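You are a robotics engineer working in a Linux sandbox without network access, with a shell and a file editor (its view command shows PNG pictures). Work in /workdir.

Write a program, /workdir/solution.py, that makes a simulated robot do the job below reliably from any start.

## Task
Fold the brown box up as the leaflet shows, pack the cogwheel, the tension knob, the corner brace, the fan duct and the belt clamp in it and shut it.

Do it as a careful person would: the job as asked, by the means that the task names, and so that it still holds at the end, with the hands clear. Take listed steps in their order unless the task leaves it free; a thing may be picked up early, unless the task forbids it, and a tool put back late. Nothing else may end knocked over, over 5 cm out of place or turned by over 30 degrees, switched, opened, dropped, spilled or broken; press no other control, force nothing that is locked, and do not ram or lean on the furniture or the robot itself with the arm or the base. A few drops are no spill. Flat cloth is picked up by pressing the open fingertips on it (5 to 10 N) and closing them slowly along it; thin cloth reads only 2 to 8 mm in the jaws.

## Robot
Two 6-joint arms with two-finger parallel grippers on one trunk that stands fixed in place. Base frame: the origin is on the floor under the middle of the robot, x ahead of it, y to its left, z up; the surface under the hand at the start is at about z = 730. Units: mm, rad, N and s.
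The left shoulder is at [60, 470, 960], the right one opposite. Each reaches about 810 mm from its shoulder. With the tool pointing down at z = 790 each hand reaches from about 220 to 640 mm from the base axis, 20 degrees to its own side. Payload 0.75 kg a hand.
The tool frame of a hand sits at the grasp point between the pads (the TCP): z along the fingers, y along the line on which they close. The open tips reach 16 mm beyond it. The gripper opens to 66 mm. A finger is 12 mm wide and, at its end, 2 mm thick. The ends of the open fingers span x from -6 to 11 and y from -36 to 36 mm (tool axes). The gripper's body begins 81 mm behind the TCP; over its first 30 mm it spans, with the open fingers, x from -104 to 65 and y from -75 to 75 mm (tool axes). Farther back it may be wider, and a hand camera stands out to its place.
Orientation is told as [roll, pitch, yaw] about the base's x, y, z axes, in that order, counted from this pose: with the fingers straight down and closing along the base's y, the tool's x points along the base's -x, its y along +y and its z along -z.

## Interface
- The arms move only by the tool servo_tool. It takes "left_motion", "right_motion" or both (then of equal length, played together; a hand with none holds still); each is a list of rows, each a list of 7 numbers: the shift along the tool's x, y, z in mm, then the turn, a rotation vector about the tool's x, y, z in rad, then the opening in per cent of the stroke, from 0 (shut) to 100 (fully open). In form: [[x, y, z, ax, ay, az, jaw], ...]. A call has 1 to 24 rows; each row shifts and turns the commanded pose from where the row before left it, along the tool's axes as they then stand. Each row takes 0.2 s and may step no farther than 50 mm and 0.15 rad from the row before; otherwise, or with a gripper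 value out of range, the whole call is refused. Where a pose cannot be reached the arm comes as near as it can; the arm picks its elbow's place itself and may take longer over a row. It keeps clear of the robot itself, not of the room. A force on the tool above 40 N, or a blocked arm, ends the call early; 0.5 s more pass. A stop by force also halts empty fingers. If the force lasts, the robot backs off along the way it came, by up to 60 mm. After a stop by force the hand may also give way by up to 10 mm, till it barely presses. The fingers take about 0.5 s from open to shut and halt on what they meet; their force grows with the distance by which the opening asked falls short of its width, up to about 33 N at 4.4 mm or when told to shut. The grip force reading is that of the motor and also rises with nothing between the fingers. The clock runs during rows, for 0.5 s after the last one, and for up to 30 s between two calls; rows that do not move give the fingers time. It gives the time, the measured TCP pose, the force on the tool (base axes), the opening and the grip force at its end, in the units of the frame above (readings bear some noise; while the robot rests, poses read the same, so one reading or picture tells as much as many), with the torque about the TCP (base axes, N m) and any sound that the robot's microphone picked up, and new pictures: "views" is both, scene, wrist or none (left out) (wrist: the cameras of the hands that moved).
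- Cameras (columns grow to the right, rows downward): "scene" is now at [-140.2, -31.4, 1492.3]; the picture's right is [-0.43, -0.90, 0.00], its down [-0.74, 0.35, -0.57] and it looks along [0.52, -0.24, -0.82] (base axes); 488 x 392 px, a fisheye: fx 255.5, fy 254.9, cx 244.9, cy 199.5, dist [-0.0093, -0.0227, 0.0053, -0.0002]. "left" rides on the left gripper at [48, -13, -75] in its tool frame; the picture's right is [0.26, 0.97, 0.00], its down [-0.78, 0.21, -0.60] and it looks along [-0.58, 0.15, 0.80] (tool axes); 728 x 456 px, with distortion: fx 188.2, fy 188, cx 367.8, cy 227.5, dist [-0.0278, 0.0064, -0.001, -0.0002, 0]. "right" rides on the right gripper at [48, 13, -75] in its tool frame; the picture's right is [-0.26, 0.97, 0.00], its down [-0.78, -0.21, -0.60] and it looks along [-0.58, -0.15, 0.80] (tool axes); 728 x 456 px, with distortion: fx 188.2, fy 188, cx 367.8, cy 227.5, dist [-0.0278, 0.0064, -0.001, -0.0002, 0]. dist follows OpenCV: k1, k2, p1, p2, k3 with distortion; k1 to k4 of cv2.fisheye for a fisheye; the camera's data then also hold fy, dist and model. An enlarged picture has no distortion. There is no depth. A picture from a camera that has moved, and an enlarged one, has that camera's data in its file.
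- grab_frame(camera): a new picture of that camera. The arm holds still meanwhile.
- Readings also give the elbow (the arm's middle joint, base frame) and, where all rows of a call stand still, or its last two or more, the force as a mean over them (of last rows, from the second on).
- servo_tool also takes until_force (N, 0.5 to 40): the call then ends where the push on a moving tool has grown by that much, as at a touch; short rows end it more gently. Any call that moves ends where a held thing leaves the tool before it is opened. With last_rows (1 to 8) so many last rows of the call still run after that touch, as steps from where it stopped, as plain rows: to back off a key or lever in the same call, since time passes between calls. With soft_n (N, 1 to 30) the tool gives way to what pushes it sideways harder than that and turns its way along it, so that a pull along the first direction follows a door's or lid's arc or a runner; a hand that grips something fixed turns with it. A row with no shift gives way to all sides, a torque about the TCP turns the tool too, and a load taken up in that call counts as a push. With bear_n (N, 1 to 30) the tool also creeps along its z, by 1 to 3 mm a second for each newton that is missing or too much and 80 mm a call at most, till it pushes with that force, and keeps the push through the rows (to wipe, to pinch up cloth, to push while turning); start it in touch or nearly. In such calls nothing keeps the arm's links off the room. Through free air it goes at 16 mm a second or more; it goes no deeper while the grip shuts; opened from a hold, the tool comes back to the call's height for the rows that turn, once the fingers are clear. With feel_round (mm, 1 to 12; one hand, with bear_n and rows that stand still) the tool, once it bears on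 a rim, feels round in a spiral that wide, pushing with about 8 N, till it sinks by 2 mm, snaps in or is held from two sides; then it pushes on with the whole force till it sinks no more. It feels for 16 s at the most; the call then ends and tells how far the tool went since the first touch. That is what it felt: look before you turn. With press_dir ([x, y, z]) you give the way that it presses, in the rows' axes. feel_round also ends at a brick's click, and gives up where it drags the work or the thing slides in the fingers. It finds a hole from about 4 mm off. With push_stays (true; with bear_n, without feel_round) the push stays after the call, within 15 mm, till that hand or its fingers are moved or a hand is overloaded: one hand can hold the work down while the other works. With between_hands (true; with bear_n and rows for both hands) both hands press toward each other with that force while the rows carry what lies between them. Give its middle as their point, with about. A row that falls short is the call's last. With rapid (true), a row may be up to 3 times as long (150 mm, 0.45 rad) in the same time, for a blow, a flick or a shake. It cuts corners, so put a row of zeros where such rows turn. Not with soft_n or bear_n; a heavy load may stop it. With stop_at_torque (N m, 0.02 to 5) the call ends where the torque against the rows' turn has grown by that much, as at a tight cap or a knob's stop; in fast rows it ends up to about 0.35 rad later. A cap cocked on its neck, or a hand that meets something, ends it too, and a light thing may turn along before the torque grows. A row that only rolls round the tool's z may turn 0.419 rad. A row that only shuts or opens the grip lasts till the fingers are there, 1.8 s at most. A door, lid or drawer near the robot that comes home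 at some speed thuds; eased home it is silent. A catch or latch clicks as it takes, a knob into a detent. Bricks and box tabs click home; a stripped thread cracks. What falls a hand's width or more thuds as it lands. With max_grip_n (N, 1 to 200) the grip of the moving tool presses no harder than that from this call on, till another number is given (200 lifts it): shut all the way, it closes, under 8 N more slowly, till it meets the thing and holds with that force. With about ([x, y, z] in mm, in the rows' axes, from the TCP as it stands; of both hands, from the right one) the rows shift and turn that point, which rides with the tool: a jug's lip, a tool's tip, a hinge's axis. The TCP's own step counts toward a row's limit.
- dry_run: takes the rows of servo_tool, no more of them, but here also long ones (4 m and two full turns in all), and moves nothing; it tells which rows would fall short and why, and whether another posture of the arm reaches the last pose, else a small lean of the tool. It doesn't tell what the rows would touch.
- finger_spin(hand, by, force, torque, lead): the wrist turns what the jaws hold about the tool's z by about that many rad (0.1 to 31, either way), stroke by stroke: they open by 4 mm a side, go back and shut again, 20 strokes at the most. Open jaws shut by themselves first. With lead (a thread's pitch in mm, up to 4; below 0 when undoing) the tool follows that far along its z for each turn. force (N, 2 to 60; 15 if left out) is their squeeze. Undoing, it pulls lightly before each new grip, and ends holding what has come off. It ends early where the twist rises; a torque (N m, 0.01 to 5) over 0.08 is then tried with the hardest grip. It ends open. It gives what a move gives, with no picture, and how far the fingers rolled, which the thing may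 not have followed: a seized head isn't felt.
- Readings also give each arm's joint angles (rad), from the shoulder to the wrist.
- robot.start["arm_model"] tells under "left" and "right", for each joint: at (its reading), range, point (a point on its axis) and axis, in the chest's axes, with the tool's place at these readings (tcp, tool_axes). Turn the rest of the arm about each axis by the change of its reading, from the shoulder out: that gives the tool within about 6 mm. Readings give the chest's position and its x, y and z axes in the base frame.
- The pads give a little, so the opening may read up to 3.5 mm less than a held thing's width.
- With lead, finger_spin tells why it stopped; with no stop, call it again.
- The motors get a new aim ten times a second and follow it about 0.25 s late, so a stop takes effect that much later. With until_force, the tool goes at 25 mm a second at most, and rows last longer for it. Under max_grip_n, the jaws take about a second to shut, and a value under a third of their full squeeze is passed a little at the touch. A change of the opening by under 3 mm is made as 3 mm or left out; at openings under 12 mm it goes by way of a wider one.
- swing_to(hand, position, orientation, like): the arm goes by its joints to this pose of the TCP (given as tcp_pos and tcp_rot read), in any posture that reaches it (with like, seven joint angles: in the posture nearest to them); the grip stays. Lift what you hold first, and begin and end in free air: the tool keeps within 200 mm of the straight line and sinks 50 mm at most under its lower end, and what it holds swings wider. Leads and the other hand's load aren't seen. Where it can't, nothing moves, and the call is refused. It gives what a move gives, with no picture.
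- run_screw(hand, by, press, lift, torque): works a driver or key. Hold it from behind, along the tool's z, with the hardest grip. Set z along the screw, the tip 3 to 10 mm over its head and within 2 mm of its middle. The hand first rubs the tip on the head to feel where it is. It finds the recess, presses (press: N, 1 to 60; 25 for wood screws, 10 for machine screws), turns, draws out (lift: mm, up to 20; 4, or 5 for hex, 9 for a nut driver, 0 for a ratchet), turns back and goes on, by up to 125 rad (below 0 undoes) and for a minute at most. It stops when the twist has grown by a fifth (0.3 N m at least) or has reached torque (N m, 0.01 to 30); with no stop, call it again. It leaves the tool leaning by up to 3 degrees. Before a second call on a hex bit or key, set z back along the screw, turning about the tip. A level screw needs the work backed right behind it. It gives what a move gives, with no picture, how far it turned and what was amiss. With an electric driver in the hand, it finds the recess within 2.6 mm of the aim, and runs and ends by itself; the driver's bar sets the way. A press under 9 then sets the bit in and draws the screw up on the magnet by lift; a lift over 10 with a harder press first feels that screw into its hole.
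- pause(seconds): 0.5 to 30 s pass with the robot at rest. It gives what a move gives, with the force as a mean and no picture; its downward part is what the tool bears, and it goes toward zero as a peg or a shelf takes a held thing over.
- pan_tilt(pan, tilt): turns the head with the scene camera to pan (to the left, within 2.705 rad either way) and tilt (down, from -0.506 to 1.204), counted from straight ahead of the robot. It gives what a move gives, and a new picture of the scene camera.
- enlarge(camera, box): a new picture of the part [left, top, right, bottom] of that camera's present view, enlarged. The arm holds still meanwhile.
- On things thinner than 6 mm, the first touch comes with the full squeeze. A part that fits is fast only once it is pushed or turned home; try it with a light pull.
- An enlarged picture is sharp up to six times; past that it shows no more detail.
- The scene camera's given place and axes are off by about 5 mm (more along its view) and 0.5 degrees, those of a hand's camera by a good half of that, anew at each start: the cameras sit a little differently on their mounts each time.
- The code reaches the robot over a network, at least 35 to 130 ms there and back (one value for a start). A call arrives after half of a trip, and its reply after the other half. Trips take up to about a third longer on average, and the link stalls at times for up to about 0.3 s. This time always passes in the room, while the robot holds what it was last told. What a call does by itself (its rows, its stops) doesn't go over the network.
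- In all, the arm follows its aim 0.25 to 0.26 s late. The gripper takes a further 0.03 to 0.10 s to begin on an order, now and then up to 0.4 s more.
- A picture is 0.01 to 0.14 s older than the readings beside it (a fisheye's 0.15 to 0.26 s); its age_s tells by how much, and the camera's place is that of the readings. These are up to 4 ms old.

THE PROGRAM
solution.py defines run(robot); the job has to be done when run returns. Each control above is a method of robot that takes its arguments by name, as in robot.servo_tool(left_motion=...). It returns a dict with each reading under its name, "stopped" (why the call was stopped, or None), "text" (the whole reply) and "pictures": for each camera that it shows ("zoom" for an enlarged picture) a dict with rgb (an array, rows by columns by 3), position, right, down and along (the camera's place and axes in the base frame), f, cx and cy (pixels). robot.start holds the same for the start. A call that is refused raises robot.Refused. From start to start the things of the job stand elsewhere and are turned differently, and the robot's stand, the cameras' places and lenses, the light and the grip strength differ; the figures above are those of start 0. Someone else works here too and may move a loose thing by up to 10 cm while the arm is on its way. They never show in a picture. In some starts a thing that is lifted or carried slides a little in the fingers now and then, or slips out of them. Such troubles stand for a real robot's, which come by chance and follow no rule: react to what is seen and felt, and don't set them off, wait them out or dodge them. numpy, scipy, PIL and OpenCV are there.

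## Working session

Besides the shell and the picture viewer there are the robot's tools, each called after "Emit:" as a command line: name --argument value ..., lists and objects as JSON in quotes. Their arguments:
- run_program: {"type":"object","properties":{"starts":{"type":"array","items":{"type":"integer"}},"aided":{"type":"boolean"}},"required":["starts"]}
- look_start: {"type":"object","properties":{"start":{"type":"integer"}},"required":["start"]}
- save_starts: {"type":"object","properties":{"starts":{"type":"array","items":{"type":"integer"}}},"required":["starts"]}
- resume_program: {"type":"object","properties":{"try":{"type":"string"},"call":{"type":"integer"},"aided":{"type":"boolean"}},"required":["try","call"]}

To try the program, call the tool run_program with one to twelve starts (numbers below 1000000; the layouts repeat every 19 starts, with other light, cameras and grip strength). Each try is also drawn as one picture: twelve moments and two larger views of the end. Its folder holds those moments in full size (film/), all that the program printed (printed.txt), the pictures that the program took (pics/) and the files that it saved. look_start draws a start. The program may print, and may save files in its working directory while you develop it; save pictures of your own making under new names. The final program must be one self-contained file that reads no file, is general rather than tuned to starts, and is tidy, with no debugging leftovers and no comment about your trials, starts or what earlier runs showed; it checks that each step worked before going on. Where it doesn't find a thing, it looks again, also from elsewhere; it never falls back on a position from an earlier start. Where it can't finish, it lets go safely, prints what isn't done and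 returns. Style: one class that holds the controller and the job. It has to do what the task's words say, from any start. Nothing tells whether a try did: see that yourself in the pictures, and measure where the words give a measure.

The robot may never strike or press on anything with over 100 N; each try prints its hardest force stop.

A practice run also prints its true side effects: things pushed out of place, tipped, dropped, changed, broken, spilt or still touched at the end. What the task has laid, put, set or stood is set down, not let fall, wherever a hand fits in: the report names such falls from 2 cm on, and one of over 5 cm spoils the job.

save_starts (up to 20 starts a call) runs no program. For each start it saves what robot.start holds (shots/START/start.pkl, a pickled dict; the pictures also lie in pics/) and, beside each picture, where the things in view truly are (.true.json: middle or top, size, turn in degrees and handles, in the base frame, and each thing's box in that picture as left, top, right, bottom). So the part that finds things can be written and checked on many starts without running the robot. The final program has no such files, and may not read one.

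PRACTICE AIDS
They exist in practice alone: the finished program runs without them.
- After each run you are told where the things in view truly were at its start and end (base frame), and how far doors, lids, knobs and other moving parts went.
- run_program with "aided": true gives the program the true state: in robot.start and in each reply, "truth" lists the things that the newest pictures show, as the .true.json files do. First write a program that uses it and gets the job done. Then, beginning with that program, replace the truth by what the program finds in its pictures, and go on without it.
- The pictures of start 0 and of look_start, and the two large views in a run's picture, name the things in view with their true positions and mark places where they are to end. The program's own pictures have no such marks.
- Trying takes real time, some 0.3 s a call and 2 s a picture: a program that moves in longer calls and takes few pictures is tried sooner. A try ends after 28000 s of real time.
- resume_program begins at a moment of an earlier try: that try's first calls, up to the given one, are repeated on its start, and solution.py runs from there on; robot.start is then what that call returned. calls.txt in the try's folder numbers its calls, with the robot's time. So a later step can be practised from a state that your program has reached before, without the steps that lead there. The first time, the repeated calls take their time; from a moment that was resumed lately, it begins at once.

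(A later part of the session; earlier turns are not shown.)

```bash
cd /workdir && cat src/look.py src/find.py src/parts.py src/job.py src/dev2.py
```

```text
    def overlook(self, target, outward, slants, height):
        """Takes a hand's camera over a point, to look at it from outside at one of the slants; tells which hand."""
        options = []
        for hand, slant, roll in product(HANDS, slants, (0, 25, -25, 50, -50)):
            R = turn(np.cross(Z, outward) * (slant + 5) * DEG) @ turn(Z * roll * DEG) @ np.array([outward, np.cross(-Z, outward), -Z]).T
            T = frame(R, target + (outward * np.tan(slant * DEG) + Z) * height - R @ self.in_tool[hand][:3, 3])
            options.append((self.strain_of(hand, [T], wrist=0.2) - 0.03 * slant + 0.01 * abs(roll) + (hand == "left"), hand, T))
        cost, hand, T = min(options, key=lambda option: option[0])
        if cost == np.inf:
            raise Stopped("no camera can be taken there")
        self.travel(hand, T, STROKE)
        return hand

    def look(self, name):
        """Finds where the box is and how far the named panel is folded, from afar and then from near by."""
        self.park()
        self.locate(self.view("scene", apply(self.box, prism(across((150, -330), (150, 190)), 50))), name)
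        point, outward = LOOKOUTS[name.rstrip("+-")]
        mirror = (-1 if name[-1] == "-" else 1, 1, 1)
        point, outward = vec(*point, 0) * mirror, vec(*outward, 0) * mirror
        hand = self.overlook(apply(self.box, point), self.box[:3, :3] @ outward, (20, 15, 10, 5, 0, -5), 220)
        corners = [point + outward * a + np.cross(Z, outward) * b + Z * c for a, b, c in product((-150, 35), (-150, 150), (0, 45))]
        self.refine(self.view(hand, apply(self.box, corners)), name)
        if hand == "left":
            self.park()

    def guesses(self, name):
        """The crease angles that the named panel may have."""
        if name == "inner":
            return [front_angles(a * DEG, b * DEG) for a in range(0, 91, 5) for b in range(0, 181, 10) if b < 30 + 3 * a]
        if name == "lid":
            return [{"back": a * DEG, "lid": b * DEG} for a in range(0, 91, 5) for b in range(0, 96, 4)]
        return [{name: a * DEG} for a in range(-45 * ("ear" in name), 121 * (name != "base"), 3)] + [{}]

    def locate(self, view, name):
        """Finds the box roughly in a scene view, wherever it has been pushed."""
        sight = top_view(view, self.outline(self.box), 130, 2.0)
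        lids = [{"back": a * DEG, "lid": b * DEG} for a, b in ((0, 0), (60, 10), (88, 90))] if name == "lid" else []
        best = []
        for guess, yaw in product([{}] + lids, np.arange(-40, 41, 2) * DEG):
            box = about(self.outline(self.box).mean(0), Z * yaw) @ self.box
            painted = paint_box(sight, box, {**self.angles, **guess})
            match = cv2.matchTemplate(cv2.copyMakeBorder(sight[4], *[65] * 4, cv2.BORDER_CONSTANT), painted, cv2.TM_CCORR)
            shift = (np.array(np.unravel_index(match.argmax(), match.shape)) - 65) * sight[2]
            best.append((match.max() / np.linalg.norm(painted), frame(p=(*shift, 0)) @ box, {**self.angles, **guess}))
        _, box, angles = max(best, key=lambda entry: entry[0])
        _, self.box, self.angles = self.polish([sight], box, angles, [], (3, 1.5))

    def refine(self, views, name):
        """Works out the box's place and the named panel's fold from all views; tells how well they agree with it."""
        points = np.r_[self.outline(self.box), apply(self.box, prism(across((135, -315 if name == "lid" else 0), (135, 180)), 0))]
        rough, fine = ([top_view(view, points, 40, step) for view in views] for step in (2.0, 1.0))
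        guesses = [{**self.angles, **guess} for guess in self.guesses(name)]
        guesses.sort(key=lambda angles: -likeness(rough if len(guesses) > 60 else fine, self.box, angles))
        named = list(self.guesses(name)[0])
        _, box, angles = max((self.polish(fine, self.box, angles, named, (2, 1)) for angles in guesses[:3]), key=lambda fit: fit[0])
        raised_up = [k for k, (parent, *_) in PANELS.items() if parent and max(angles[k], angles[parent]) > 30 * DEG]
        _, self.box, self.angles = self.polish(fine, box, angles, {*named, *raised_up}, (2, 1, 0.5))
        painted = [paint_box(sight, self.box, self.angles) for sight in fine]
        return [np.vdot(p, s[4]) / (np.vdot(p, p * s[3]) + 1) for p, s in zip(painted, fine)]

    @staticmethod
    def polish(sights, box, angles, creases, steps):
        """Shifts and turns the box and bends its creases by small steps (mm) for as long as the likeness grows."""
        best = likeness(sights, box, angles)
        for step, _ in product(steps, range(2)):
            moves = [(frame(p=X * k), {}) for k in (step, -step)] + [(frame(p=Y * k), {}) for k in (step, -step)]
            moves += [(about(-50 * Y, Z * k / 200), {}) for k in (step, -step)]
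            moves += [(np.eye(4), {name: k / (150 if name in ("back", "lid") else 40)}) for name in sorted(creases) for k in (step, -step)]
            for shift, bend in moves:
                for _ in range(6):
                    tried = box @ shift, {name: angle + bend.get(name, 0) for name, angle in angles.items()}
                    score = likeness(sights, *tried)
                    if score < best + 1:
                        break
                    best, (box, angles) = score, tried
        return best, box, angles

    # ---- the parts

    def find_part(self, name, view, grid, colours):
        """The pose and the grips of a part in a view, or None; one that has toppled is taken as a block."""
        eye, number = view[1][:3, 3], list(PARTS).index(name)
        others = cKDTree(self.others[self.others[:, 2] == number, :2])
        outlines = [o for o in blobs(colours == number, grid, 300) if others.query((o.min(0) + o.max(0)) / 2)[0] > 10]
        fits = [fit_part(np.array(PARTS[name][1]), outline, view) for outline in outlines]
        if fits and min(f[0] for f in fits) < 2.6:
            return min(fits, key=lambda f: f[0])[1], PARTS[name][2]
        for outline in outlines if len(self.others) else []:
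            centre, size, yaw = cv2.minAreaRect(np.float32(eye[:2] + (outline - eye[:2]) * (1 - 9 / (eye[2] - TABLE))))
            if 28 < max(size) < 75:
                return on_table(*centre, yaw * DEG), [(0, 0, a, w) for a, w in zip((0, 90), size) if w < max(min(size) + 8, 45)]
        return None

    def survey(self):
        """Finds the parts, and all else that lies on the table, with the scene camera."""
        self.park()
        view = self.view("scene", [vec(x, y, TABLE) for x in (190, 700) for y in (-280, 380)])
        grid = table_grid((130, -420), (780, 460), 1.0, 0)
        colours = colour_map(view, grid)
        found = {name: self.find_part(name, view, grid, colours) for name in PARTS}
        self.parts = {name: part for name, part in found.items() if part}
        things = cv2.morphologyEx(np.uint8(colours != 5), cv2.MORPH_OPEN, np.ones((7, 7)))[::4, ::4] > 0
        self.clutter = np.c_[grid[::4, ::4][things][:, :2], colours[::4, ::4][things]]
        if not len(self.others) and len(self.parts) == len(PARTS):
            apart = cKDTree([pose[:2, 3] for pose, _ in self.parts.values()]).query(self.clutter[:, :2])[0] > 45
            self.others = self.clutter[apart]

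    def outline(self, box):
        """Points along the edges of all panels, with the box standing at that pose."""
        frames, points = panel_frames(self.angles), []
        for name, (_, _, _, corners) in PANELS.items():
            corners = apply(box @ frames[name], [(x, y, 0) for x, y in corners])
            points += list(np.linspace(corners, np.roll(corners, 1, axis=0), 12))
        return np.concatenate(points)

    def room(self, name):
        """Tells for points on the table how far the nearest thing other than this part is."""
        own = ((self.clutter[:, 2] == list(PARTS).index(name))
               & (np.linalg.norm(self.clutter[:, :2] - self.parts[name][0][:2, 3], axis=1) < 50))
        walls = self.outline(self.box)
        tree = cKDTree(np.r_[self.clutter[~own, :2], walls[walls[:, 2] > TABLE + 8, :2]])
        return lambda points: tree.query(np.asarray(points)[..., :2])[0]

    def plan_carry(self, name, spots, headings, lean):
        """The best hand, grip, width and end pose for taking a part to one of the spots [(point, cost), ...].

        The closing line ends along one of the headings; the hand leans by the same angle at both ends."""
        (part, grips), room, picks = self.parts[name], self.room(name), []
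        for hand, (x, y, heading, width), flip, tilt in product(HANDS, grips, (1, -1), range(-lean, lean + 1, 10)):
            closing = turn(Z * heading * DEG) @ X
            fingers = [vec(x, y, 0) + closing * k * (width / 2 + d) for k in (1, -1) for d in (6, 13)]
            grip = tool_pose(vec(x, y, 5), -Z, closing, (flip, tilt * DEG))
            cost = (self.strain_of(hand, [part @ grip, raised(part @ grip, 80)], floor=30) + abs(tilt) * DEG
                    + 0.1 * max(12 - room(apply(part, fingers)).min(), 0) + 0.02 * (width - grips[0][3]))
            picks += [(cost, hand, grip, width, heading * DEG)] * int(cost < 8)
        picks.sort(key=lambda pick: pick[0])
        best, plan = 8, None
        for hand in HANDS:
            for cost, _, grip, width, heading in [pick for pick in picks if pick[1] == hand][:12]:
                for (point, price), end in product(sorted(spots, key=lambda spot: spot[1]), headings):
                    if cost + price < best:
                        T = frame(turn(Z * (end - heading)), point) @ grip
                        total = cost + price + self.strain_of(hand, [T, raised(T, 80)], floor=30)
                        if total < best:
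                            best, plan = total, (hand, grip, width, T)
        return plan

    def carry(self, name, hand, grip, width, end):
        """Takes a close look at a part, picks it up and sets it down with the tool at `end`."""
        part, grips = self.parts[name]
        gap = min(width + 16, STROKE)
        self.travel(hand, raised(part @ grip, 80), STROKE)
        view = self.view(hand, apply(part, prism(across((50, -50), (50, 50)), 18)))
        grid = table_grid(part[:2, 3] - 70, part[:2, 3] + 70, 0.5, 0)
        seen = self.find_part(name, view, grid, colour_map(view, grid))
        if not seen or np.linalg.norm(seen[0][:2, 3] - part[:2, 3]) > 25:
            raise Stopped(f"the {name} has moved")
        wanted = (part @ grip)[:3, 1]
        x, y, heading, width = max(seen[1], key=lambda g: abs(seen[0][:3, :3] @ turn(Z * g[2] * DEG)[:, 0] @ wanted))
        closing = seen[0][:3, :3] @ turn(Z * heading * DEG)[:, 0]
        twist = np.arcsin(np.cross(wanted, closing * np.sign(closing @ wanted))[2])
        T = about(apply(part @ grip, Z * TIP), Z * twist) @ part @ grip
        T[:2, 3] += (apply(seen[0], (x, y, 0)) - apply(T, Z * TIP))[:2]
        self.move(hand, [(raised(T, 40), gap)], 100)
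        self.move(hand, [(T, gap)], 50, rest=1)
        self.move(hand, [(T, 0)], rest=6, grip=PART_GRIP)
        if self.now[hand + "_width"] < min(width - 12, 12):
            raise Stopped(f"the {name} is not in the fingers")
        self.move(hand, [(raised(T, 80), 0)], 100, grip=PART_GRIP)
        self.travel(hand, raised(end, 80), 0, grip=PART_GRIP)
        self.move(hand, [(raised(end, 15), 0)], 100, grip=PART_GRIP)
        self.move(hand, [(end, 0)], 40, rest=1, grip=PART_GRIP)
        gap = min(self.now[hand + "_width"] + 10, STROKE)
        self.move(hand, [(end, gap), (end, gap), (raised(end, 80), gap)], 100)

    def set_aside(self, name, zone):
        """Takes a part to a free spot outside the zone, within easy reach of an arm."""
        points = table_grid((260, -200), (620, 300), 20, 0).reshape(-1, 3)
        room = self.room(name)(points)
        reach = np.min([np.linalg.norm((points - shoulder(h))[:, :2], axis=1) for h in HANDS], axis=0)
        costs = (0.03 * np.maximum(75 - room, 0) + 0.01 * np.maximum(reach - 540, 0)
                 + 0.004 * np.clip(160 - points[:, 1], 0, 150) + 0.002 * np.maximum(points[:, 1] - 200, 0))
        spots = [(p, c) for p, c, r in zip(points, costs, room) if r > 42 and depth_in(zone, p) < -55]
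        plan = self.plan_carry(name, spots, np.arange(12) * 30 * DEG, 50)
        if not plan:
            raise Unfinished(f"the {name} is out of reach")
        self.attempt(self.carry, name, *plan)

    def zone(self, goal):
        """The ground that the box covers on its way to `goal`, with room for a finger before its front."""
        points = np.r_[self.outline(self.box), self.outline(goal)]
        if self.angles["front"] < 30 * DEG and self.angles["front ear+"] > 45 * DEG:
            points = np.r_[points, apply(goal, [(0, 225, 0)])]
        return cv2.convexHull(np.float32(points[:, :2]))

    def clear_way(self, goal):
        """Sets aside the parts that lie in the box's way; tells whether there were any."""
        zone = self.zone(goal)
        for tries in range(14):
            self.survey()
            in_way = [name for name, (pose, _) in self.parts.items()
                      if depth_in(zone, pose[:3, 3]) > -40 and not self.inside(pose[:3, 3])]
            if not in_way:
                return tries > 0
            self.set_aside(max(in_way, key=lambda name: self.parts[name][0][1, 3]), zone)
        raise Unfinished("the parts could not be cleared from the box's way")

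    def inside(self, point):
        """Whether a point lies between the walls of the folded box."""
        x, y, _ = apply(np.linalg.inv(self.box), point)
        return self.angles["front"] > 80 * DEG and abs(x) < 80 and abs(y) < 75

    def packed(self):
        """Looks into the box from above and tells where the parts in it lie."""
        hand = self.overlook(self.box[:3, 3] - 78 * self.box[:3, 1], -self.box[:3, 1], (-10,), 300)
        view = self.view(hand, apply(self.box, prism(across((90, -85), (90, 85)), 48)))
        grid = table_grid(self.box[:2, 3] - 130, self.box[:2, 3] + 130, 1.0, 15)
        colours = colour_map(view, grid)
        found = {}
        for number, name in enumerate(PARTS):
            for outline in blobs(colours == number, grid, 150):
                centre = vec(*cv2.minAreaRect(np.float32(outline))[0], TABLE)
                if self.inside(centre):
                    found[name] = centre
        return found

    def pack(self):
        for _ in range(16):
            self.bring_to(PACKING_SPOT, "base")
            taken = self.packed()
            missing = [name for name in PARTS if name not in taken]
            if not missing:
                return
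            self.survey()
            seen = [name for name in missing if name in self.parts]
            if not seen:
                continue
            name = min(seen, key=lambda name: self.parts[name][0][1, 3])
            places = [apply(self.box, (x, y, CARD + 0.5)) for x, y in PLACES_IN_BOX]
            spots = [(p, 0.02 * k + 0.1 * sum(max(46 - np.linalg.norm((p - q)[:2]), 0) for q in taken.values()))
                     for k, p in enumerate(places)]
            yaw = rotvec(self.box[:3, :3])[2]
            plan = self.plan_carry(name, spots, (yaw + np.pi / 2, yaw - np.pi / 2), 20)
            if plan:
                self.attempt(self.carry, name, *plan)
            else:
                self.set_aside(name, self.zone(self.box))
        raise Unfinished(f"not in the box: {', '.join(missing)}")

    # ---- the job

    def bring_to(self, spot, name):
        """Looks at the box and the named panel, and slides the box to the spot unless it stands there."""
        goal, marks = on_table(*spot), [(0, 130, 0), (0, -215, 0)]
        for _ in range(8):
            self.look(name)
            if np.linalg.norm(apply(self.box, marks) - apply(goal, marks), axis=1).max() < 22:
                return
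            if not self.clear_way(goal):
                self.attempt(self.shift, goal)
        raise Unfinished("the box could not be slid to where the arms reach it")

    def raise_flap(self, name, spot, peak, enough):
        """Folds a flap upright: levers it till the fingers can take it, then bends it over so that it stays."""
        bends = 0
        for _ in range(12):
            if spot:
                self.bring_to(spot, name)
            else:
                self.look(name)
            if self.angle(name) > (enough - 4 * max(bends - 1, 0)) * DEG:
                return
            if not spot and 11 * DEG < self.angle(name) < 60 * DEG and apply(self.box, (0, -55, 0))[0] < 280:
                self.attempt(self.draw, name)                        # levering shoves the blank toward the table's edge
            elif self.angle(name) < 27 * DEG:
                self.attempt(self.lever, name, 75 * DEG)
            else:
                self.attempt(self.stand_up, name, min(peak + 5 * bends, 158) * DEG)
                bends += 1
        raise Unfinished(f"the {name} panel is not folded")

    def fold_ear(self, name):
        for turns in range(6):
            self.bring_to(EAR_SPOT, name)
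            if self.angle(name) > (80 - 3 * max(turns - 1, 0)) * DEG:
                return
            self.attempt(self.turn_ear, name, min(154 + 3 * turns, 160) * DEG)
        raise Unfinished(f"the {name} panel is not folded")

    def fold_front(self):
        """Raises the front wall, rolls the inner wall over the ears and presses its tabs home."""
        presses = 0
        for _ in range(14):
            self.bring_to(FRONT_SPOT, "inner")
            front, fold = self.angle("front") / DEG, self.angle("inner") / DEG
            if front > 78 and fold > 155:
                if self.clicks >= 2 and presses or presses >= 3:
                    return
                self.attempt(self.press, 77, 49, 28)
                presses += 1
            elif front > 33:
                self.clicks = presses = 0
                self.attempt(self.with_floor_held, self.roll_front)
            elif self.on_inner(front * DEG, fold * DEG, 176)[1] > 4.5:
                self.attempt(self.with_floor_held, self.lift_front)
            else:
                self.attempt(self.lever, "inner", 44 * DEG)
        raise Unfinished("the front wall is not folded")

    def shut(self):
        for _ in range(6):
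            self.bring_to(PACKING_SPOT, "lid")
            fold = (self.angle("back") + self.angle("lid")) / DEG
            if fold > 176:
                return
            if fold > 168:
                self.attempt(self.press, 50, 49, 8)
            else:
                self.attempt(self.close_lid)
        raise Unfinished("the lid is not shut")

    def steps(self):
        return [("finding the box", self.prepare),
                ("clearing the box's way", lambda: self.clear_way(on_table(*NEAR_EDGE_SPOT))),
                ("the far side", lambda: self.raise_flap("side+", None, 145, 81)),
                ("the near side", lambda: self.raise_flap("side-", NEAR_EDGE_SPOT, 145, 81)),
                ("the front ears", lambda: [self.fold_ear("front ear" + s) for s in "+-"]),
                ("the back ears", lambda: [self.fold_ear("back ear" + s) for s in "+-"]),
                ("the front wall", self.fold_front),
                ("the far wing", lambda: self.raise_flap("wing+", FRONT_SPOT, 150, 84)),
                ("the near wing", lambda: self.raise_flap("wing-", NEAR_EDGE_SPOT, 150, 84)),
                ("the tuck flap", lambda: self.raise_flap("flap", NEAR_EDGE_SPOT, 156, 77)),
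                ("packing", self.pack),
                ("shutting the lid", self.shut)]

import pickle, os, time, sys, traceback
np.set_printoptions(precision=1, suppress=True, linewidth=220)
TN={'left side':'side+','right side':'side-','left front ear':'front ear+','right front ear':'front ear-','left back ear':'back ear+','right back ear':'back ear-','front wall':'front','wall top':'top','inner wall':'inner','back wall':'back','lid':'lid','left lid wing':'wing+','right lid wing':'wing-','lid flap':'flap'}
TRUST=False; TRACE=False; OFF=np.zeros(2)
sys.stdout=open('log.txt','w',buffering=1)
class Spy:
    def __init__(s,robot,n0=0): s.r=robot; s.start=robot.start; s.Refused=robot.Refused; s.n=n0; s.truth={}; s.note(robot.start)
    def note(s,r):
        s.fresh={t['name']:t for t in (r.get('truth') or [])}; s.truth.update(s.fresh)
    def __getattr__(s,name):
        def f(**k):
            try: r=getattr(s.r,name)(**k)
            except s.Refused as e: s.n+=1; print('   !! refused',s.n,name,e); raise
            s.n+=1; s.note(r)
            if r.get('stopped'): print('   !!',s.n,name,r['stopped'][:110])
            elif name=='servo_tool':
                extra=[l[:150] for l in r['text'].split('\n') if not l.startswith(('stops so far','clock','left_','right_','chest','head','left joints','right joints'))]
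                if extra: print('   ::',s.n,extra)
            return r
        return f
def tbox(tr):
    b=tr['brown box']; return on_table(*(b['centre'][:2]+OFF),np.radians((b['yaw']+360)%360-180))
def tangles(tr): return {TN[k[10:]]:v['now']*DEG for k,v in tr.items() if k[10:] in TN}
def bstr(B): return f"({B[0,3]:.0f},{B[1,3]:.0f},{rotvec(B[:3,:3])[2]/DEG:.1f})"
class Dev(BoxPacker):
    def __init__(s,robot): super().__init__(Spy(robot))
    def save(s,tag):
        d={k:v for k,v in s.__dict__.items() if k!='robot'}; d['_n']=s.robot.n; d['_truth']=s.robot.truth
        d['now']={k:v for k,v in s.now.items() if k!='pictures'}; d['plain']={c:{**p,'rgb':np.zeros(p['rgb'].shape[:2]+(0,))} for c,p in s.plain.items()}
        pickle.dump(d,open(f'st_{tag}.pkl','wb'))
    @classmethod
    def load(c,robot,run,tag):
        d=pickle.load(open(f'/workdir/runs/{run}/st_{tag}.pkl','rb')); s=c.__new__(c); s.robot=Spy(robot,d.pop('_n')); s.robot.truth={**d.pop('_truth'),**s.robot.truth}; s.__dict__.update(d)
        if os.path.exists(f'/workdir/runs/{run}/st_k1.pkl'): d=pickle.load(open(f'/workdir/runs/{run}/st_k1.pkl','rb')); s.off=d['box'][:2,3]-d['_truth']['brown box']['centre'][:2]
        OFF[:]=getattr(s,'off',0); return s
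    def keep(s,tag,v,**more):
        more['off']=OFF.copy()
        pic=dict(v[0]); f=f'p{s.robot.n:04d}_{tag}'; cv2.imwrite(f+'.png',pic.pop('rgb')[:,:,::-1])
        pickle.dump(dict(view=(pic,v[1]),truth=dict(s.robot.truth),fresh=list(s.robot.fresh),box=s.box,angles=dict(s.angles),**more),open(f+'.pkl','wb'))
    def locate(s,v,name):
        s.keep('S_'+name,v)
        if TRUST:
            B=tbox(s.robot.truth); s.moved=np.linalg.norm((B-s.box)[:2,3]); s.box=B; s.angles.update(tangles(s.robot.truth))
        else: return super().locate(v,name)
    def refine(s,v,name):
        s.keep('W_'+name,v)
        if not TRUST: return super().refine(v,name)
    def look(s,name):
        super().look(name); tr=s.robot.truth; ks={'inner':('front','top','inner'),'lid':('back','lid','flap','wing+','wing-'),'base':()}.get(name,(name,))
        t=f"{s.robot.n} t{s.now['clock']:.0f} {name} {bstr(s.box)} {[round(s.angles[k]/DEG) for k in ks]}"
        if 'brown box' in tr and not TRUST:
            E=np.linalg.inv(tbox(tr))@s.box; t+=f" | err {bstr(E)} true {[round(tangles(tr).get(k,0)/DEG) for k in ks]}"
        if TRUST and s.moved>25: t+=f' MOVED {s.moved:.0f}'
        print(t)
    def find_part(s,name,view,grid,colours):
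        r=super().find_part(name,view,grid,colours); t=s.robot.truth.get(name)
        if len(grid)<400:
            s.keep('P_'+name,view); print(f"      {name}: ", 'none' if not r else bstr(r[0])+(' block' if r[1] is not PARTS[name][2] else ''), (t['centre'][:2]+OFF,t['yaw'],t['tilt']) if t else '')
        elif name=='cogwheel': s.keep('V',view)
        return r
    def attempt(s,step,*a):
        s.save(str(s.robot.n)); nm=step.__name__+' '+' '.join(x if isinstance(x,str) else x.__name__ for x in a if isinstance(x,str) or callable(x))
        if step.__name__=='carry': nm+=f' tilt {np.arccos(-a[2][2,2])/DEG:.0f} w {a[3]:.0f} from {bstr(s.parts[a[0]][0])} to {a[4][:3,3]}'
        def told(*a):
            try: step(*a)
            except Stopped as e: f=[f for f in traceback.extract_tb(e.__traceback__) if f.name not in ('told','with_floor_held','close_lid','stand_up')][0]; print('   STOP',f.name,f.line[:60],'' if 'stopped' in str(e) else e); raise
        print('   >',s.robot.n,nm); return super().attempt(told,*a)
    def play(s,tracks,grip=200,**o):
        if TRACE: o['views']='scene'
        try: super().play(tracks,grip,**o)
        finally:
            if TRACE:
                for h in tracks:
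                    B=tbox(s.robot.truth); T=np.linalg.inv(B)@s.pose(h); w=s.now[h+'_width']/2; A=tangles(s.robot.truth)
                    print(f"     {s.robot.n} {h[0]} {apply(T,[0,w,TIP])} {apply(T,[0,-w,TIP])} w {2*w:.1f} F {B[:3,:3].T@np.array(s.now[h+'_wrist_force'])} {bstr(B)}",[round(A.get(k,0)/DEG) for k in TRACE])
    def go(s,first=0,last=99):
        try: s.go2(first,last); return True
        except Exception as e: print('FAILED',repr(e),[f'{f.name}:{f.line[:50]}' for f in traceback.extract_tb(e.__traceback__)][-3:])
    def go2(s,first,last):
        for k,(n,f) in enumerate(s.steps()):
            if first<=k<=last:
                s.save(f'k{k}'); print(f'== {k} {n} (call {s.robot.n}, cpu {time.process_time():.0f})'); f()
                if k==0 and 'brown box' in s.robot.truth: s.off=OFF[:]=(s.box-tbox(s.robot.truth))[:2,3]; print('off',OFF,bstr(s.box))
        s.park(); s.robot.grab_frame(camera='scene'); print('END',{k:round(v/DEG) for k,v in tangles(s.robot.truth).items()})
```

```bash
cd /workdir && cat src/fold.py src/roll.py src/lid.py
```

```text
    # ---- folding

    def angle(self, name):
        """How far a crease is folded; for the inner wall, its double crease."""
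        return self.angles[name] + (self.angles["top"] if name == "inner" else 0)

    def panel(self, name, **angles):
        """Where a panel of the flat blank now is."""
        return self.box @ panel_frames({**self.angles, **angles})[name]

    def crease(self, name):
        """A frame at the middle of a flap's crease: x toward its free edge when flat, z up."""
        out = np.cross(Z, vec(*PANELS[name][2], 0))
        return self.box @ frame(np.array([out, np.cross(Z, out), Z]).T, (*FLAPS[name][0], 0))

    @staticmethod
    def astride(crease, outer, lean, gap, style):
        """The pose with the fingers across a crease, the outer fingertip at (x, z), leaning inward."""
        closing = vec(np.cos(lean), 0, np.sin(lean))
        return crease @ tool_pose(vec(outer[0], 0, outer[1]) - closing * gap / 2, np.cross(Y, closing), closing, style)

    def lever(self, name, most):
        """Raises a low flap: one fingertip holds the blank down while the other lifts the flap by its edge."""
        hand, length, start = "right", FLAPS[name][1], self.angle(name)
        crease = self.crease(name) @ frame(p=(-3, 0, 0))
        inner = vec(-min(60 - length, 20), CARD)
        reach = underside(length, start) - inner
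        overlap = reach[1] + reach[0] * CARD / np.hypot(*reach)

        def lean(angle):
            reach = underside(length, angle) - inner
            return np.arctan2(reach[1], reach[0]) - np.arcsin(overlap / np.hypot(*reach))

        def at(angle, style):
            gap = np.sqrt(((underside(length, angle) - inner) ** 2).sum() - overlap ** 2)
            return self.astride(crease, inner + gap * vec(np.cos(lean(angle)), np.sin(lean(angle))), lean(angle), gap, style), gap

        end = max(a for a in np.linspace(start, most, 60) if lean(a) < 32 * DEG)
        style = self.easiest(hand, lambda style: [frame(p=12 * crease[:3, 0]) @ at(start, style)[0]]
                             + [at(a, style)[0] for a in np.linspace(start, end, 3)], wrist=0.2)
        gap = at(start, style)[1]

        def outside(x, z):
            return self.astride(crease, (inner[0] + gap + x, z), -0.1, gap, style), gap

        self.travel(hand, *outside(9, 60))
        self.move(hand, [outside(9, 6)], rest=1)
        self.move(hand, [outside(9, -0.5)], 20, rest=1)
        crease = raised(crease, np.clip(self.pose(hand)[2, 3] - outside(9, 0)[0][2, 3], -1, 3))
        self.move(hand, [outside(9, 0.6), outside(0, 0.3)], 25, rest=1)
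        T = raised(at(start, style)[0], -0.5)
        self.move(hand, [(T, gap), (T, gap), (T, gap, -5 * Z), (T, gap, -17 * Z)], 25, rest=2)
        press = -(17 + np.clip(22 - self.now[hand + "_wrist_force"][2], 0, 10)) * Z - 2 * crease[:3, 0]
        self.move(hand, [at(start, style) + (press,)])
        self.play({hand: [(self.aim[hand], max(gap - 12, 0), press)] * 3}, grip=13)
        way = [at(start + (end - start) * s ** 2.2, style) for s in np.linspace(0.1, 1, 24)]
        self.move(hand, [(T, max(gap - 12, 0), press) for T, gap in way], 40, grip=13)
        self.now = self.robot.pause(seconds=5)
        self.move(hand, [(at(end, style)[0], self.now[hand + "_width"], press / 4)], rest=1, grip=3)
        self.back_off(hand)

    def draw(self, name):
        """Draws the blank outward with a fingertip against the slope of a raised flap."""
        crease = self.crease(name)
        style = self.easiest("right", lambda style: [self.astride(crease, (x, 5), 0, 0, style) for x in (0, 50)])
        low, far = (self.astride(crease, (x, CARD + 1), 0, 0, style) for x in (0, 50))
        self.travel("right", raised(low, 60), 0)
        self.move("right", [(raised(low, 8), 0)], 100)
        self.move("right", [(low, 0), (low, 0, -2 * Z), (far, 0, -2 * Z), (raised(far, 50), 0)], 40)

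    def scoop(self, name, style):
        """Closes the fingers on a raised flap and so sets it upright; tells how far from the crease the tips are."""
        hand, length, start, crease = "right", FLAPS[name][1], self.angle(name), self.crease(name)
        bite = min(underside(length, start)[1] - 4.5, 16)

        def at(angle, before=0, beyond=0):
            edge = underside(length, angle)
            height = edge[1] - bite
            inner = (height - CARD / 2) / np.tan(angle) - CARD / 2 / np.sin(angle)
            gap = max(edge[0] - inner, CARD) + before + beyond
            return self.astride(crease, (max(edge[0], inner + CARD) + beyond, height), 0, gap, style), gap

        T, gap = at(start, 9, 7)
        self.travel(hand, raised(T, 55), gap)
        self.move(hand, [(T, gap)], 80, rest=1)
        self.move(hand, [(at(a)[0], (at(a)[1] - 6) * (at(a)[1] > 19), -np.interp(a / DEG, (40, 60), (0, 4)) * Z)
                         for a in np.linspace(start, np.pi / 2, 8)], 25, rest=2)
        return length - bite

    def tip_over(self, name, style, radius, peak):
        """Bends a pinched flap over to `peak`, holds it till it has set, and lets go of it upright."""
        hand, crease, steep = "right", self.crease(name), 133 * DEG

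        def at(angle, push=5):
            lean = min(angle, steep) - np.pi / 2
            gap = CARD + 10 * np.tan(angle - np.pi / 2 - lean)
            return self.astride(crease, underside(radius, angle), lean, gap, style), 0, -push * Z

        def reached():
            x, _, z = apply(np.linalg.inv(crease) @ self.pose(hand), (0, style[0] * self.now[hand + "_width"] / 2, TIP))
            return np.arctan2(z - CARD / 2, x) + np.arcsin(CARD / 2 / radius)

        self.move(hand, [at(a) for a in np.linspace(np.pi / 2, min(peak, steep), 5)[1:]], 50, rest=1)
        if peak > steep:
            self.move(hand, [at(steep, 10)])
            push = 14
            for _ in range(4):
                self.move(hand, [at(peak, push)], 20, rest=2, grip=8)
                missing = (peak - reached()) / DEG
                if missing < 1.5 or push >= 28:
                    break
                push = min(push + 2 + 0.8 * missing, 28)
        self.now = self.robot.pause(seconds=14)
        self.move(hand, [at(a) for a in np.linspace(min(peak, steep), 95 * DEG, 4)], 50)
        T = at(95 * DEG)[0]
        self.move(hand, [(T, 18), (T, 18), (T @ frame(p=(0, 0, -40)), 18)], 80)

    def stand_up(self, name, peak):
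        crease, length = self.crease(name), FLAPS[name][1]
        style = self.easiest("right", lambda style: [self.astride(crease, tip, lean * DEG, gap, style) for tip, lean, gap in (
            ((length + 3, 5), 0, 50), ((2, 22), 0, 3), ((-10, 20), 22, 3), ((-18, 15), 43, 5))])
        self.tip_over(name, style, self.scoop(name, style), peak)

    def turn_ear(self, name, peak):
        """Pinches an ear from above, turns it in to `peak`, holds it till it has set and lets go."""
        hand, start, push = "right", self.angle(name), -6 * Z
        _, (_, y), axis, _ = PANELS[name]
        k = 1 if name[-1] == "+" else -1

        def at(angle, style, bearing=0):
            T = self.panel(name, **{name: angle}) @ tool_pose(vec(k * 116, y + axis[0] * 30, CARD / 2), -k * X, Z, style)
            return about(apply(T, Z * 8), self.box[:3, 0] * axis[0] * bearing * DEG) @ T

        def path(style):
            return [at(a, style) for a in np.linspace(start, peak, 6)] + [
                at(a, style) @ frame(p=(0, 0, -45)) for a in (np.pi / 2, start)]

        if min(self.strain_of(hand, path((flip, 0))) for flip in (1, -1)) > 2.5:
            peak = min(peak, start + 125 * DEG)                      # the wrist can't roll all the way at once
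        style = self.easiest(hand, path)
        T = at(start, style)
        self.travel(hand, T @ frame(p=(0, 0, -45)), 26)
        self.move(hand, [(T, 26)], 80, rest=1)
        self.move(hand, [(T, 0), (T, 0), (T, 0), (T, 0, push)], 40)
        # a slight twist presses the box's other end on the table, so that it doesn't turn along
        self.move(hand, [(at(a, style, 5), 0, push) for a in np.linspace(start, peak, 9)], 50, rest=1)
        self.now = self.robot.pause(seconds=14)
        self.move(hand, [(at(a, style), 0, push) for a in np.linspace(peak, 92 * DEG, 4)[1:]], 60)
        T = at(92 * DEG, style)
        self.move(hand, [(T, 0), (T, 18), (T, 18), (T @ frame(p=(0, 0, -40)), 18)], 80)

    def shift(self, goal):
        """Slides the box to `goal` by its far side wall."""
        hand, push = "right", -3 * Z

        def at(s, style):
            return blend(self.box, goal, s) @ tool_pose(vec(86.5, 0, 27), -Z, X, style)

        style = self.easiest(hand, lambda style: [at(s, style) for s in (0, 0.5, 1)])
        T, end = at(0, style), at(1, style)
        self.travel(hand, raised(T, 60), 30)
        self.move(hand, [(T, 30)], 80, rest=1)
        self.move(hand, [(T, 0), (T, 0), (T, 0), (T, 0, push)], 40)
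        self.move(hand, [(at(s, style), 0, push) for s in np.linspace(0, 1, 5)[1:]], 60, rest=1)
        self.box = goal
        self.move(hand, [(end, 30), (end, 30), (raised(end, 60), 30)], 100)

    def in_box(self, y, z, lean, style):
        """A pose over the box's middle line, closing across the box and leaning toward its front."""
        return self.box @ tool_pose(vec(0, y, z), vec(0, -np.sin(lean), -np.cos(lean)), X, style)

    def pin(self, hand, T, gap, force):
        """Sets the fingertips down at T and leaves them pressing."""
        self.travel(hand, raised(T, 70), gap)
        self.move(hand, [(raised(T, 8), gap)], 100)
        self.move(hand, [(T, gap), (T, gap, -force * Z)], 30, rest=3)

    def unpin(self, hand):
        T = self.pose_at(hand, self.aim[hand])
        self.move(hand, [(T, None), (raised(T, 70), None)], 100)

    def press(self, y, z, force):
        """Presses on the box from above with both fingertips, wide apart."""
        style = self.easiest("right", lambda style: [self.in_box(y, z + up, 0, style) for up in (0, 70)], tilts=(0, 10, -10, 20, -20))
        self.pin("right", self.in_box(y, z, 0, style), 60, force)
        self.unpin("right")

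    def front_crease(self):
        return self.box @ frame(np.array([Y, -X, Z]).T, (0, 81.5, 0))

    @staticmethod
    def on_inner(front, fold, y):
        """(x, z) from the front crease of a point on the inner wall's outer face."""
        return apply(panel_frames(front_angles(front, fold))["inner"], (0, y, 0))[1:] - (81.5, 0)

    def with_floor_held(self, step):
        self.pin("right", self.in_box(-40, CARD, -0.5, (1, 0)), 8, 18)
        step()
        self.unpin("right")

    def lift_front(self):
        """Gets a finger under the raised edge of the inner wall and bends the front wall up with it."""
        hand, crease, gap = "left", self.front_crease(), 56
        edge = self.on_inner(self.angle("front"), self.angle("inner"), 176)
        arc = [self.on_inner(a * DEG, 22 * DEG, 156) for a in np.linspace(25, 92, 8)]
        style = self.easiest(hand, lambda style: [self.astride(crease, tip, -40 * DEG, gap, style) for tip in (edge, arc[4], arc[-1])])

        def at(tip):
            return self.astride(crease, tip, -40 * DEG, gap, style), gap

        self.travel(hand, *at((edge[0] + 15, 60)))
        self.move(hand, [at((edge[0] + 10, 8))], rest=1)
        self.move(hand, [at((edge[0] + 8, 1.5)) + (-3 * Z,), at((edge[0] - 0.8 * edge[1] - 2, 1.5))], 25, rest=1)
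        self.move(hand, [at((edge[0] - 17, max(22, edge[1] + 5)))], 30)
        self.move(hand, [at(tip) for tip in arc if tip[1] > edge[1]], 40)
        self.now = self.robot.pause(seconds=4)
        self.move(hand, [at(arc[5]), at(arc[3]), at((90, 70)), at((100, 120))], 60)

    def sink(self, hand, T, gap, force, **options):
        """Pushes down harder and harder till the tool has got down to T; tells the force that it took."""
        while True:
            self.move(hand, [(T, gap, -force * Z)], 40, rest=1, **options)
            missing = self.pose(hand)[2, 3] - T[2, 3]
            if missing < 1.5 or force >= 30:
                return force
            force = min(force + 1 + missing, 30)

    def roll_front(self):
        """Sweeps the inner wall over the top of the front wall, squeezes the two together and drags the tabs down."""
        hand, crease = "left", self.front_crease()
        start, fold = self.angle("front"), self.angle("inner")

        def at(front, fold, style):
            tip = self.on_inner(front, fold, np.interp(fold / DEG, (100, 150), (160, 171))) + (2 * max(np.cos(fold), 0), 0)
            outer = self.on_inner(front, 0, 126.6)[0] + np.interp(fold / DEG, (120, 150), (9, 4))
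            lean = np.interp(front + fold, np.radians((90, 180)), (-35 * DEG, 0))
            gap = np.clip((outer - tip[0]) / np.cos(lean), 14, 62)
            return (self.astride(crease, tip + gap * vec(np.cos(lean), np.sin(lean)), lean, gap, style), gap,
                    -np.interp(fold / DEG, (80, 130), (0, 10)) * Z)

        def pinched(z, style):
            return self.astride(crease, (1.5, z), 0, 10, style)

        rise = [(a, fold) for a in np.linspace(start, np.pi / 2, 4)]
        over = [(np.pi / 2, b) for b in np.linspace(fold, 154 * DEG, 10)[1:]]
        style = self.easiest(hand, lambda style: [at(*a, style)[0] for a in rise[::3] + over[::4]] + [pinched(3, style)],
                             tilts=(0, 10, -10, 20, -20))
        first, gap, _ = at(start - 12 * DEG, fold, style)
        self.travel(hand, frame(p=15 * crease[:3, 0] + 45 * Z) @ first, gap)
        self.move(hand, [(first, gap)], 80)
        self.move(hand, [at(*a, style) for a in rise], 40)
        for part in (over[:4], over[4:7]):
            self.move(hand, [at(*a, style) for a in part], 30)
        T, gap, _ = at(*over[-1], style)
        for deeper in (0, 2, 4):
            force = self.sink(hand, raised(T, -deeper), gap, 10)
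            self.move(hand, [(pinched(10 - deeper, style), 0, -min(force, 14) * Z)], 25, rest=4)
            if self.now[hand + "_width"] < 11:
                break
        for grip in (20, 14, 10, 7):
            self.move(hand, [(pinched(3, style), 0, -22 * Z)], 40, rest=2, grip=grip)
        self.move(hand, [(pinched(3, style), 24, -10 * Z)], 20, rest=2)
        self.move(hand, [(pinched(3, style), 24), (pinched(70, style), 24)], 80)

    def lift_lid(self):
        """Raises the lid by its flap till the back wall keeps it off the table."""
        hand = "right"

        def at(s, style):
            return self.panel("flap", back=40 * DEG * s, lid=10 * DEG * s, flap=np.pi / 2) @ tool_pose(vec(0, -298, CARD / 2), Y, Z, style)

        style = self.easiest(hand, lambda style: [at(s, style) for s in (0, 0.5, 1)])
        T = at(0, style)
        self.travel(hand, raised(T, 50), 30)
        self.move(hand, [(T, 30), (T, 0)], 80, rest=3)
        self.move(hand, [(at(s, style), 0) for s in np.linspace(0, 1, 7)[1:]], 60)
        self.now = self.robot.pause(seconds=5)
        T = at(0.5, style)
        self.move(hand, [(at(0.75, style), 0), (T, 0), (T, 30), (T, 30), (T @ frame(p=(0, 0, -45)), 30)], 80)
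        self.angles.update(back=20 * DEG, lid=0.0)

    def sweep_lid(self):
        """Gets the fingers behind the lid and pushes it up, over and down."""
        hand, start = "right", (self.angle("back") + self.angle("lid")) / DEG
        _, end, height = apply(panel_frames(self.angles)["lid"], (0, -279, 0))

        def behind(back, lid):
            clear = np.interp(back + lid, (45, 135), (9, 4))
            return apply(panel_frames({"back": back * DEG, "lid": lid * DEG})["lid"], (0, -232, -clear))[1:]

        if start < 40:
            entry = [(end - 45, height + 80), (end - 45, height + 40), (end - 35, 18), (end + 25, 18)]
        else:
            entry = [apply(panel_frames(self.angles)["lid"], (0, y, -40))[1:] for y in (-320, -232)]
        arc = [behind(*a) for a in ((35, 5), (50, 8), (65, 10), (80, 12), (90, 17), (90, 32), (90, 47), (90, 60),
                                    (88, 72), (86, 82), (86, 88), (88, 90)) if sum(a) > min(start, 170)]
        entry, arc = ([(self.in_box(y, z, -40 * DEG, (1, 0)), 50) for y, z in tips] for tips in (entry, arc))
        self.travel(hand, *entry[0])
        self.move(hand, entry[1:], 100)
        self.move(hand, arc, 45, rest=2)

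    def close_lid(self):
        """Shuts the lid while the left fingers hold the box by its front wall and lead the flap in behind it."""
        self.pin("left", self.in_box(74, 50, 28 * DEG, (-1, 0)), 50, 22)
        if self.angle("back") + self.angle("lid") < 14 * DEG:
            self.lift_lid()
        self.sweep_lid()
        self.unpin("left")
        self.unpin("right")
        self.angles.update(back=88 * DEG, lid=90 * DEG)
```

```bash
cd /workdir && cat mk.sh lg t2.py d5.py d3.py; cat src/x21.py src/x23.py src/x24.py; ls runs | tail -8; df -h /workdir | tail -1
```

```text
#!/bin/bash
# usage: mk.sh SECONDS file... -> solution.py with a hard wall-clock watchdog
T=$1; shift
{ echo "import faulthandler; faulthandler.dump_traceback_later($T, exit=True)"; for f in "$@"; do cat src/$f; echo; done; } > solution.py
python3 -m py_compile solution.py && date
#!/usr/bin/env python3
# usage: lg RUN [from_step [to_step]] : compact log
import sys,glob,re,os
for d in sorted(glob.glob(f'/workdir/runs/{sys.argv[1]}*')):
    a=int(sys.argv[2]) if len(sys.argv)>2 else 0; b=int(sys.argv[3]) if len(sys.argv)>3 else 99
    f=d+'/log.txt' if os.path.exists(d+'/log.txt') else d+'/printed.txt'; k=a; out=''
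    for l in open(f):
        l=l.rstrip(); m=re.match(r'== (\d+)',l)
        if m: k=int(m[1])
        if a<=k<=b:
            l=re.sub(r'^\d+ t\d+ [a-z ]+[+-]? ','',l) ; l=re.sub(r'(servo_tool )?stopped in row \d+ | \(the readings.*|the force on the tool passed its limit at| stopped in row.*from','',l)
            out+=('\n' if m or l.startswith('     ') else ' ')+l.strip()
    print('#####',os.path.basename(d),out)
import sys,glob,pickle,os,time
src=''.join(open(f'/workdir/src/{f}.py').read() for f in 'head ctl see look parts fold roll lid job'.split()); exec(src)
from plot import grid
np.set_printoptions(precision=1,suppress=True,linewidth=220)
TN={'left side':'side+','right side':'side-','left front ear':'front ear+','right front ear':'front ear-','left back ear':'back ear+','right back ear':'back ear-','front wall':'front','wall top':'top','inner wall':'inner','back wall':'back','lid':'lid','left lid wing':'wing+','right lid wing':'wing-','lid flap':'flap'}
_off={}
def shot(f):
    d=pickle.load(open(f,'rb')); d['view'][0]['rgb']=cv2.imread(f[:-4]+'.png')[:,:,::-1].copy(); r=os.path.dirname(f)
    if 'off' not in d:
        if r not in _off: k=pickle.load(open(r+'/st_k1.pkl','rb')); _off[r]=k['box'][:2,3]-k['_truth']['brown box']['centre'][:2]
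        d['off']=_off[r]
    b=d['truth'].get('brown box')
    if b: d['tbox']=on_table(*(b['centre'][:2]+d['off']),np.radians((b['yaw']+360)%360-180))
    d['tang']={**dict.fromkeys(PANELS,0.),**{TN[k[10:]]:v['now']*DEG for k,v in d['truth'].items() if k[10:] in TN}}
    d['name']=os.path.basename(f)[:-4].split('_')[-1]; d['id']=os.path.basename(r).replace('_start','/')+'/'+os.path.basename(f)[1:5]
    return d
def bstr(B): return f"({B[0,3]:.1f},{B[1,3]:.1f},{rotvec(B[:3,:3])[2]/DEG:.1f})"
from d3 import *
from multiprocessing import Pool
def keep(ab):
    n=int(ab[0].split('/p')[1][:4]); return not ('inner' in ab[0] and ab[0][5:8] in('057','059') and n>(540 if 'start8' in ab[0] else 420) and n%3)
def summary(R,worst=12):
    import collections
    for n in sorted({r['name'] for r in R}):
        rs=[r for r in R if r['name']==n]; E=np.array([[*r['E'][:2,3],rotvec(r['E'][:3,:3])[2]/DEG] for r in rs]); 
        A=np.array([[r['est'][0]-r['true'][0],r['est'][1:].sum()-r['true'][1:].sum()] if len(r['est']) else [0,0] for r in rs])
        print(f"{n:11s} n {len(rs):3d} pose med {np.median(E,0)} sd {np.median(abs(E-np.median(E,0)),0)*1.48} max {abs(E).max(0)} ang med {np.median(A,0)} sd {np.median(abs(A-np.median(A,0)),0)*1.48} max {abs(A).max(0)} qmin {np.min([r['q'] for r in rs],0)*100}"[:230].replace('000000','').replace('999999',''))
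    def bad(r): return max(np.linalg.norm(r['E'][:2,3])/3,abs(rotvec(r['E'][:3,:3])[2]/DEG)/1.5,(max(abs(r['est'][0]-r['true'][0]),abs(r['est'][1:].sum()-r['true'][1:].sum()))/6 if len(r['est']) else 0))
    print('bad',sum(bad(r)>1 for r in R),'of',len(R))
    for r in sorted(R,key=bad)[::-1][:worst]: print(line(r))
if __name__=='__main__':
    P=[ab for ab in pairs(sys.argv[2].split(',') if len(sys.argv)>2 else ('05[789]*','06*')) if keep(ab)][::int(sys.argv[1])]
    with Pool(2) as p: R=p.map(test,P,4)
    pickle.dump(R,open('R.pkl','wb')); summary(R)
import sys,glob,pickle,os,time
import t2; from t2 import shot,bstr,grid
exec(''.join(open(f'/workdir/src/{f}.py').read() for f in 'head match ctl see look find parts fold roll lid job'.split()))
np.set_printoptions(precision=1,suppress=True,linewidth=220)
def pairs(pats=('05[789]*','06*')):
    out=[]
    for p in pats:
        for r in sorted(glob.glob('runs/'+p)):
            fs=sorted(glob.glob(r+'/p[0-9]*_[SW]_*.pkl'))
            out+=[(a,b) for a,b in zip(fs,fs[1:]) if '_S_' in a and '_W_' in b]
    return out
def load(a,b):
    S,W=shot(a),shot(b); r=os.path.dirname(a)
    if int(r[5:8])<62:
        st=pickle.load(open(sorted(glob.glob(r+'/st_*.pkl'))[-1],'rb')); e=st['errors']['right']; it=st['in_tool']['right']; cam=frame(turn(e[9:12])@it[:3,:3],it[:3,3]+e[6:9])
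        for k in (1,-1): cv2.fillConvexPoly(W['view'][0]['rgb'],cv2.convexHull(np.int32(project(W['view'][0],cam,OPEN_FINGER*(1,k,1)))),0)
    return S,W
def packer(S):
    p=BoxPacker.__new__(BoxPacker); p.box=S['box']; p.angles=dict(S['angles']); return p
def show(S,W,box,angles):
    ims=[]
    for d in (S,W):
        pts=apply(W['tbox'],prism(across((135,-315),(135,180)),0)); s=top_view(d['view'],pts,35,1.); M=paint_box(s,box,angles)
        im=sample(d['view'][0]['rgb'],project(*d['view'],table_grid(s[1],s[1]+np.array(s[3].shape)-.5,1.,0)))[:,:,::-1].copy(); im[s[3]==0]//=2
        o=im.copy(); o[cv2.Canny(np.uint8(128+127*M),60,120)>0]=(0,255,0); ims+=[np.ascontiguousarray(cv2.addWeighted(im,.65,o,.35,0)[::-1,::-1])]
    return ims
KS={'inner':('front','top','inner'),'lid':('back','lid'),'base':()}
def test(ab):
    S,W=load(*ab); p=packer(S); n=S['name']; t=time.process_time(); p.locate(S['view'],n); E0=np.linalg.inv(W['tbox'])@p.box; q=p.refine([S['view'],W['view']],n)
    E=np.linalg.inv(W['tbox'])@p.box; ks=KS.get(n,(n,))
    return dict(id=W['id'],name=n,E0=E0,E=E,q=q,est=np.array([p.angles[k]/DEG for k in ks]),true=np.array([W['tang'][k]/DEG for k in ks]),t=time.process_time()-t,box=p.box,angles=p.angles,tang=W['tang'],ab=ab)
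def line(r): return f"{r['id']} {r['name']} E0 {bstr(r['E0'])} E {bstr(r['E'])} {r['est'].round().astype(int)} true {r['true'].round().astype(int)} q {r['q'][0]:.2f} {r['q'][1]:.2f} t {r['t']:.0f}"
if __name__=='__main__':
    ims=[]
    for f in sys.argv[1:]:
        ab=[p for p in pairs() if f in p[0] or f in p[1]][0]; r=test(ab); print(line(r)); ims+=show(*load(*ab),r['box'],r['angles'])
    cv2.imwrite('v/a.png',grid(ims,2))
TRUST=True
def run(robot):
    Dev(robot).go()
TRUST=True
def run(robot):
    global TRACE
    d=Dev(robot)
    if not d.go(0,5): return
    TRACE=('front','top','inner'); ok=d.go(6,6); TRACE=False
    if ok: d.go(7,11)
TRUST=True
def run(robot):
    d=Dev.load(robot,'059_start1','335')
    d.attempt(d.with_floor_held,d.roll_front); d.go(6,11)
058_start54
058_start6
059_start1
059_start3
059_start6
059_start8
060_start1
061_start1
/dev/vda        252G  3.6G   78G   5% /
```

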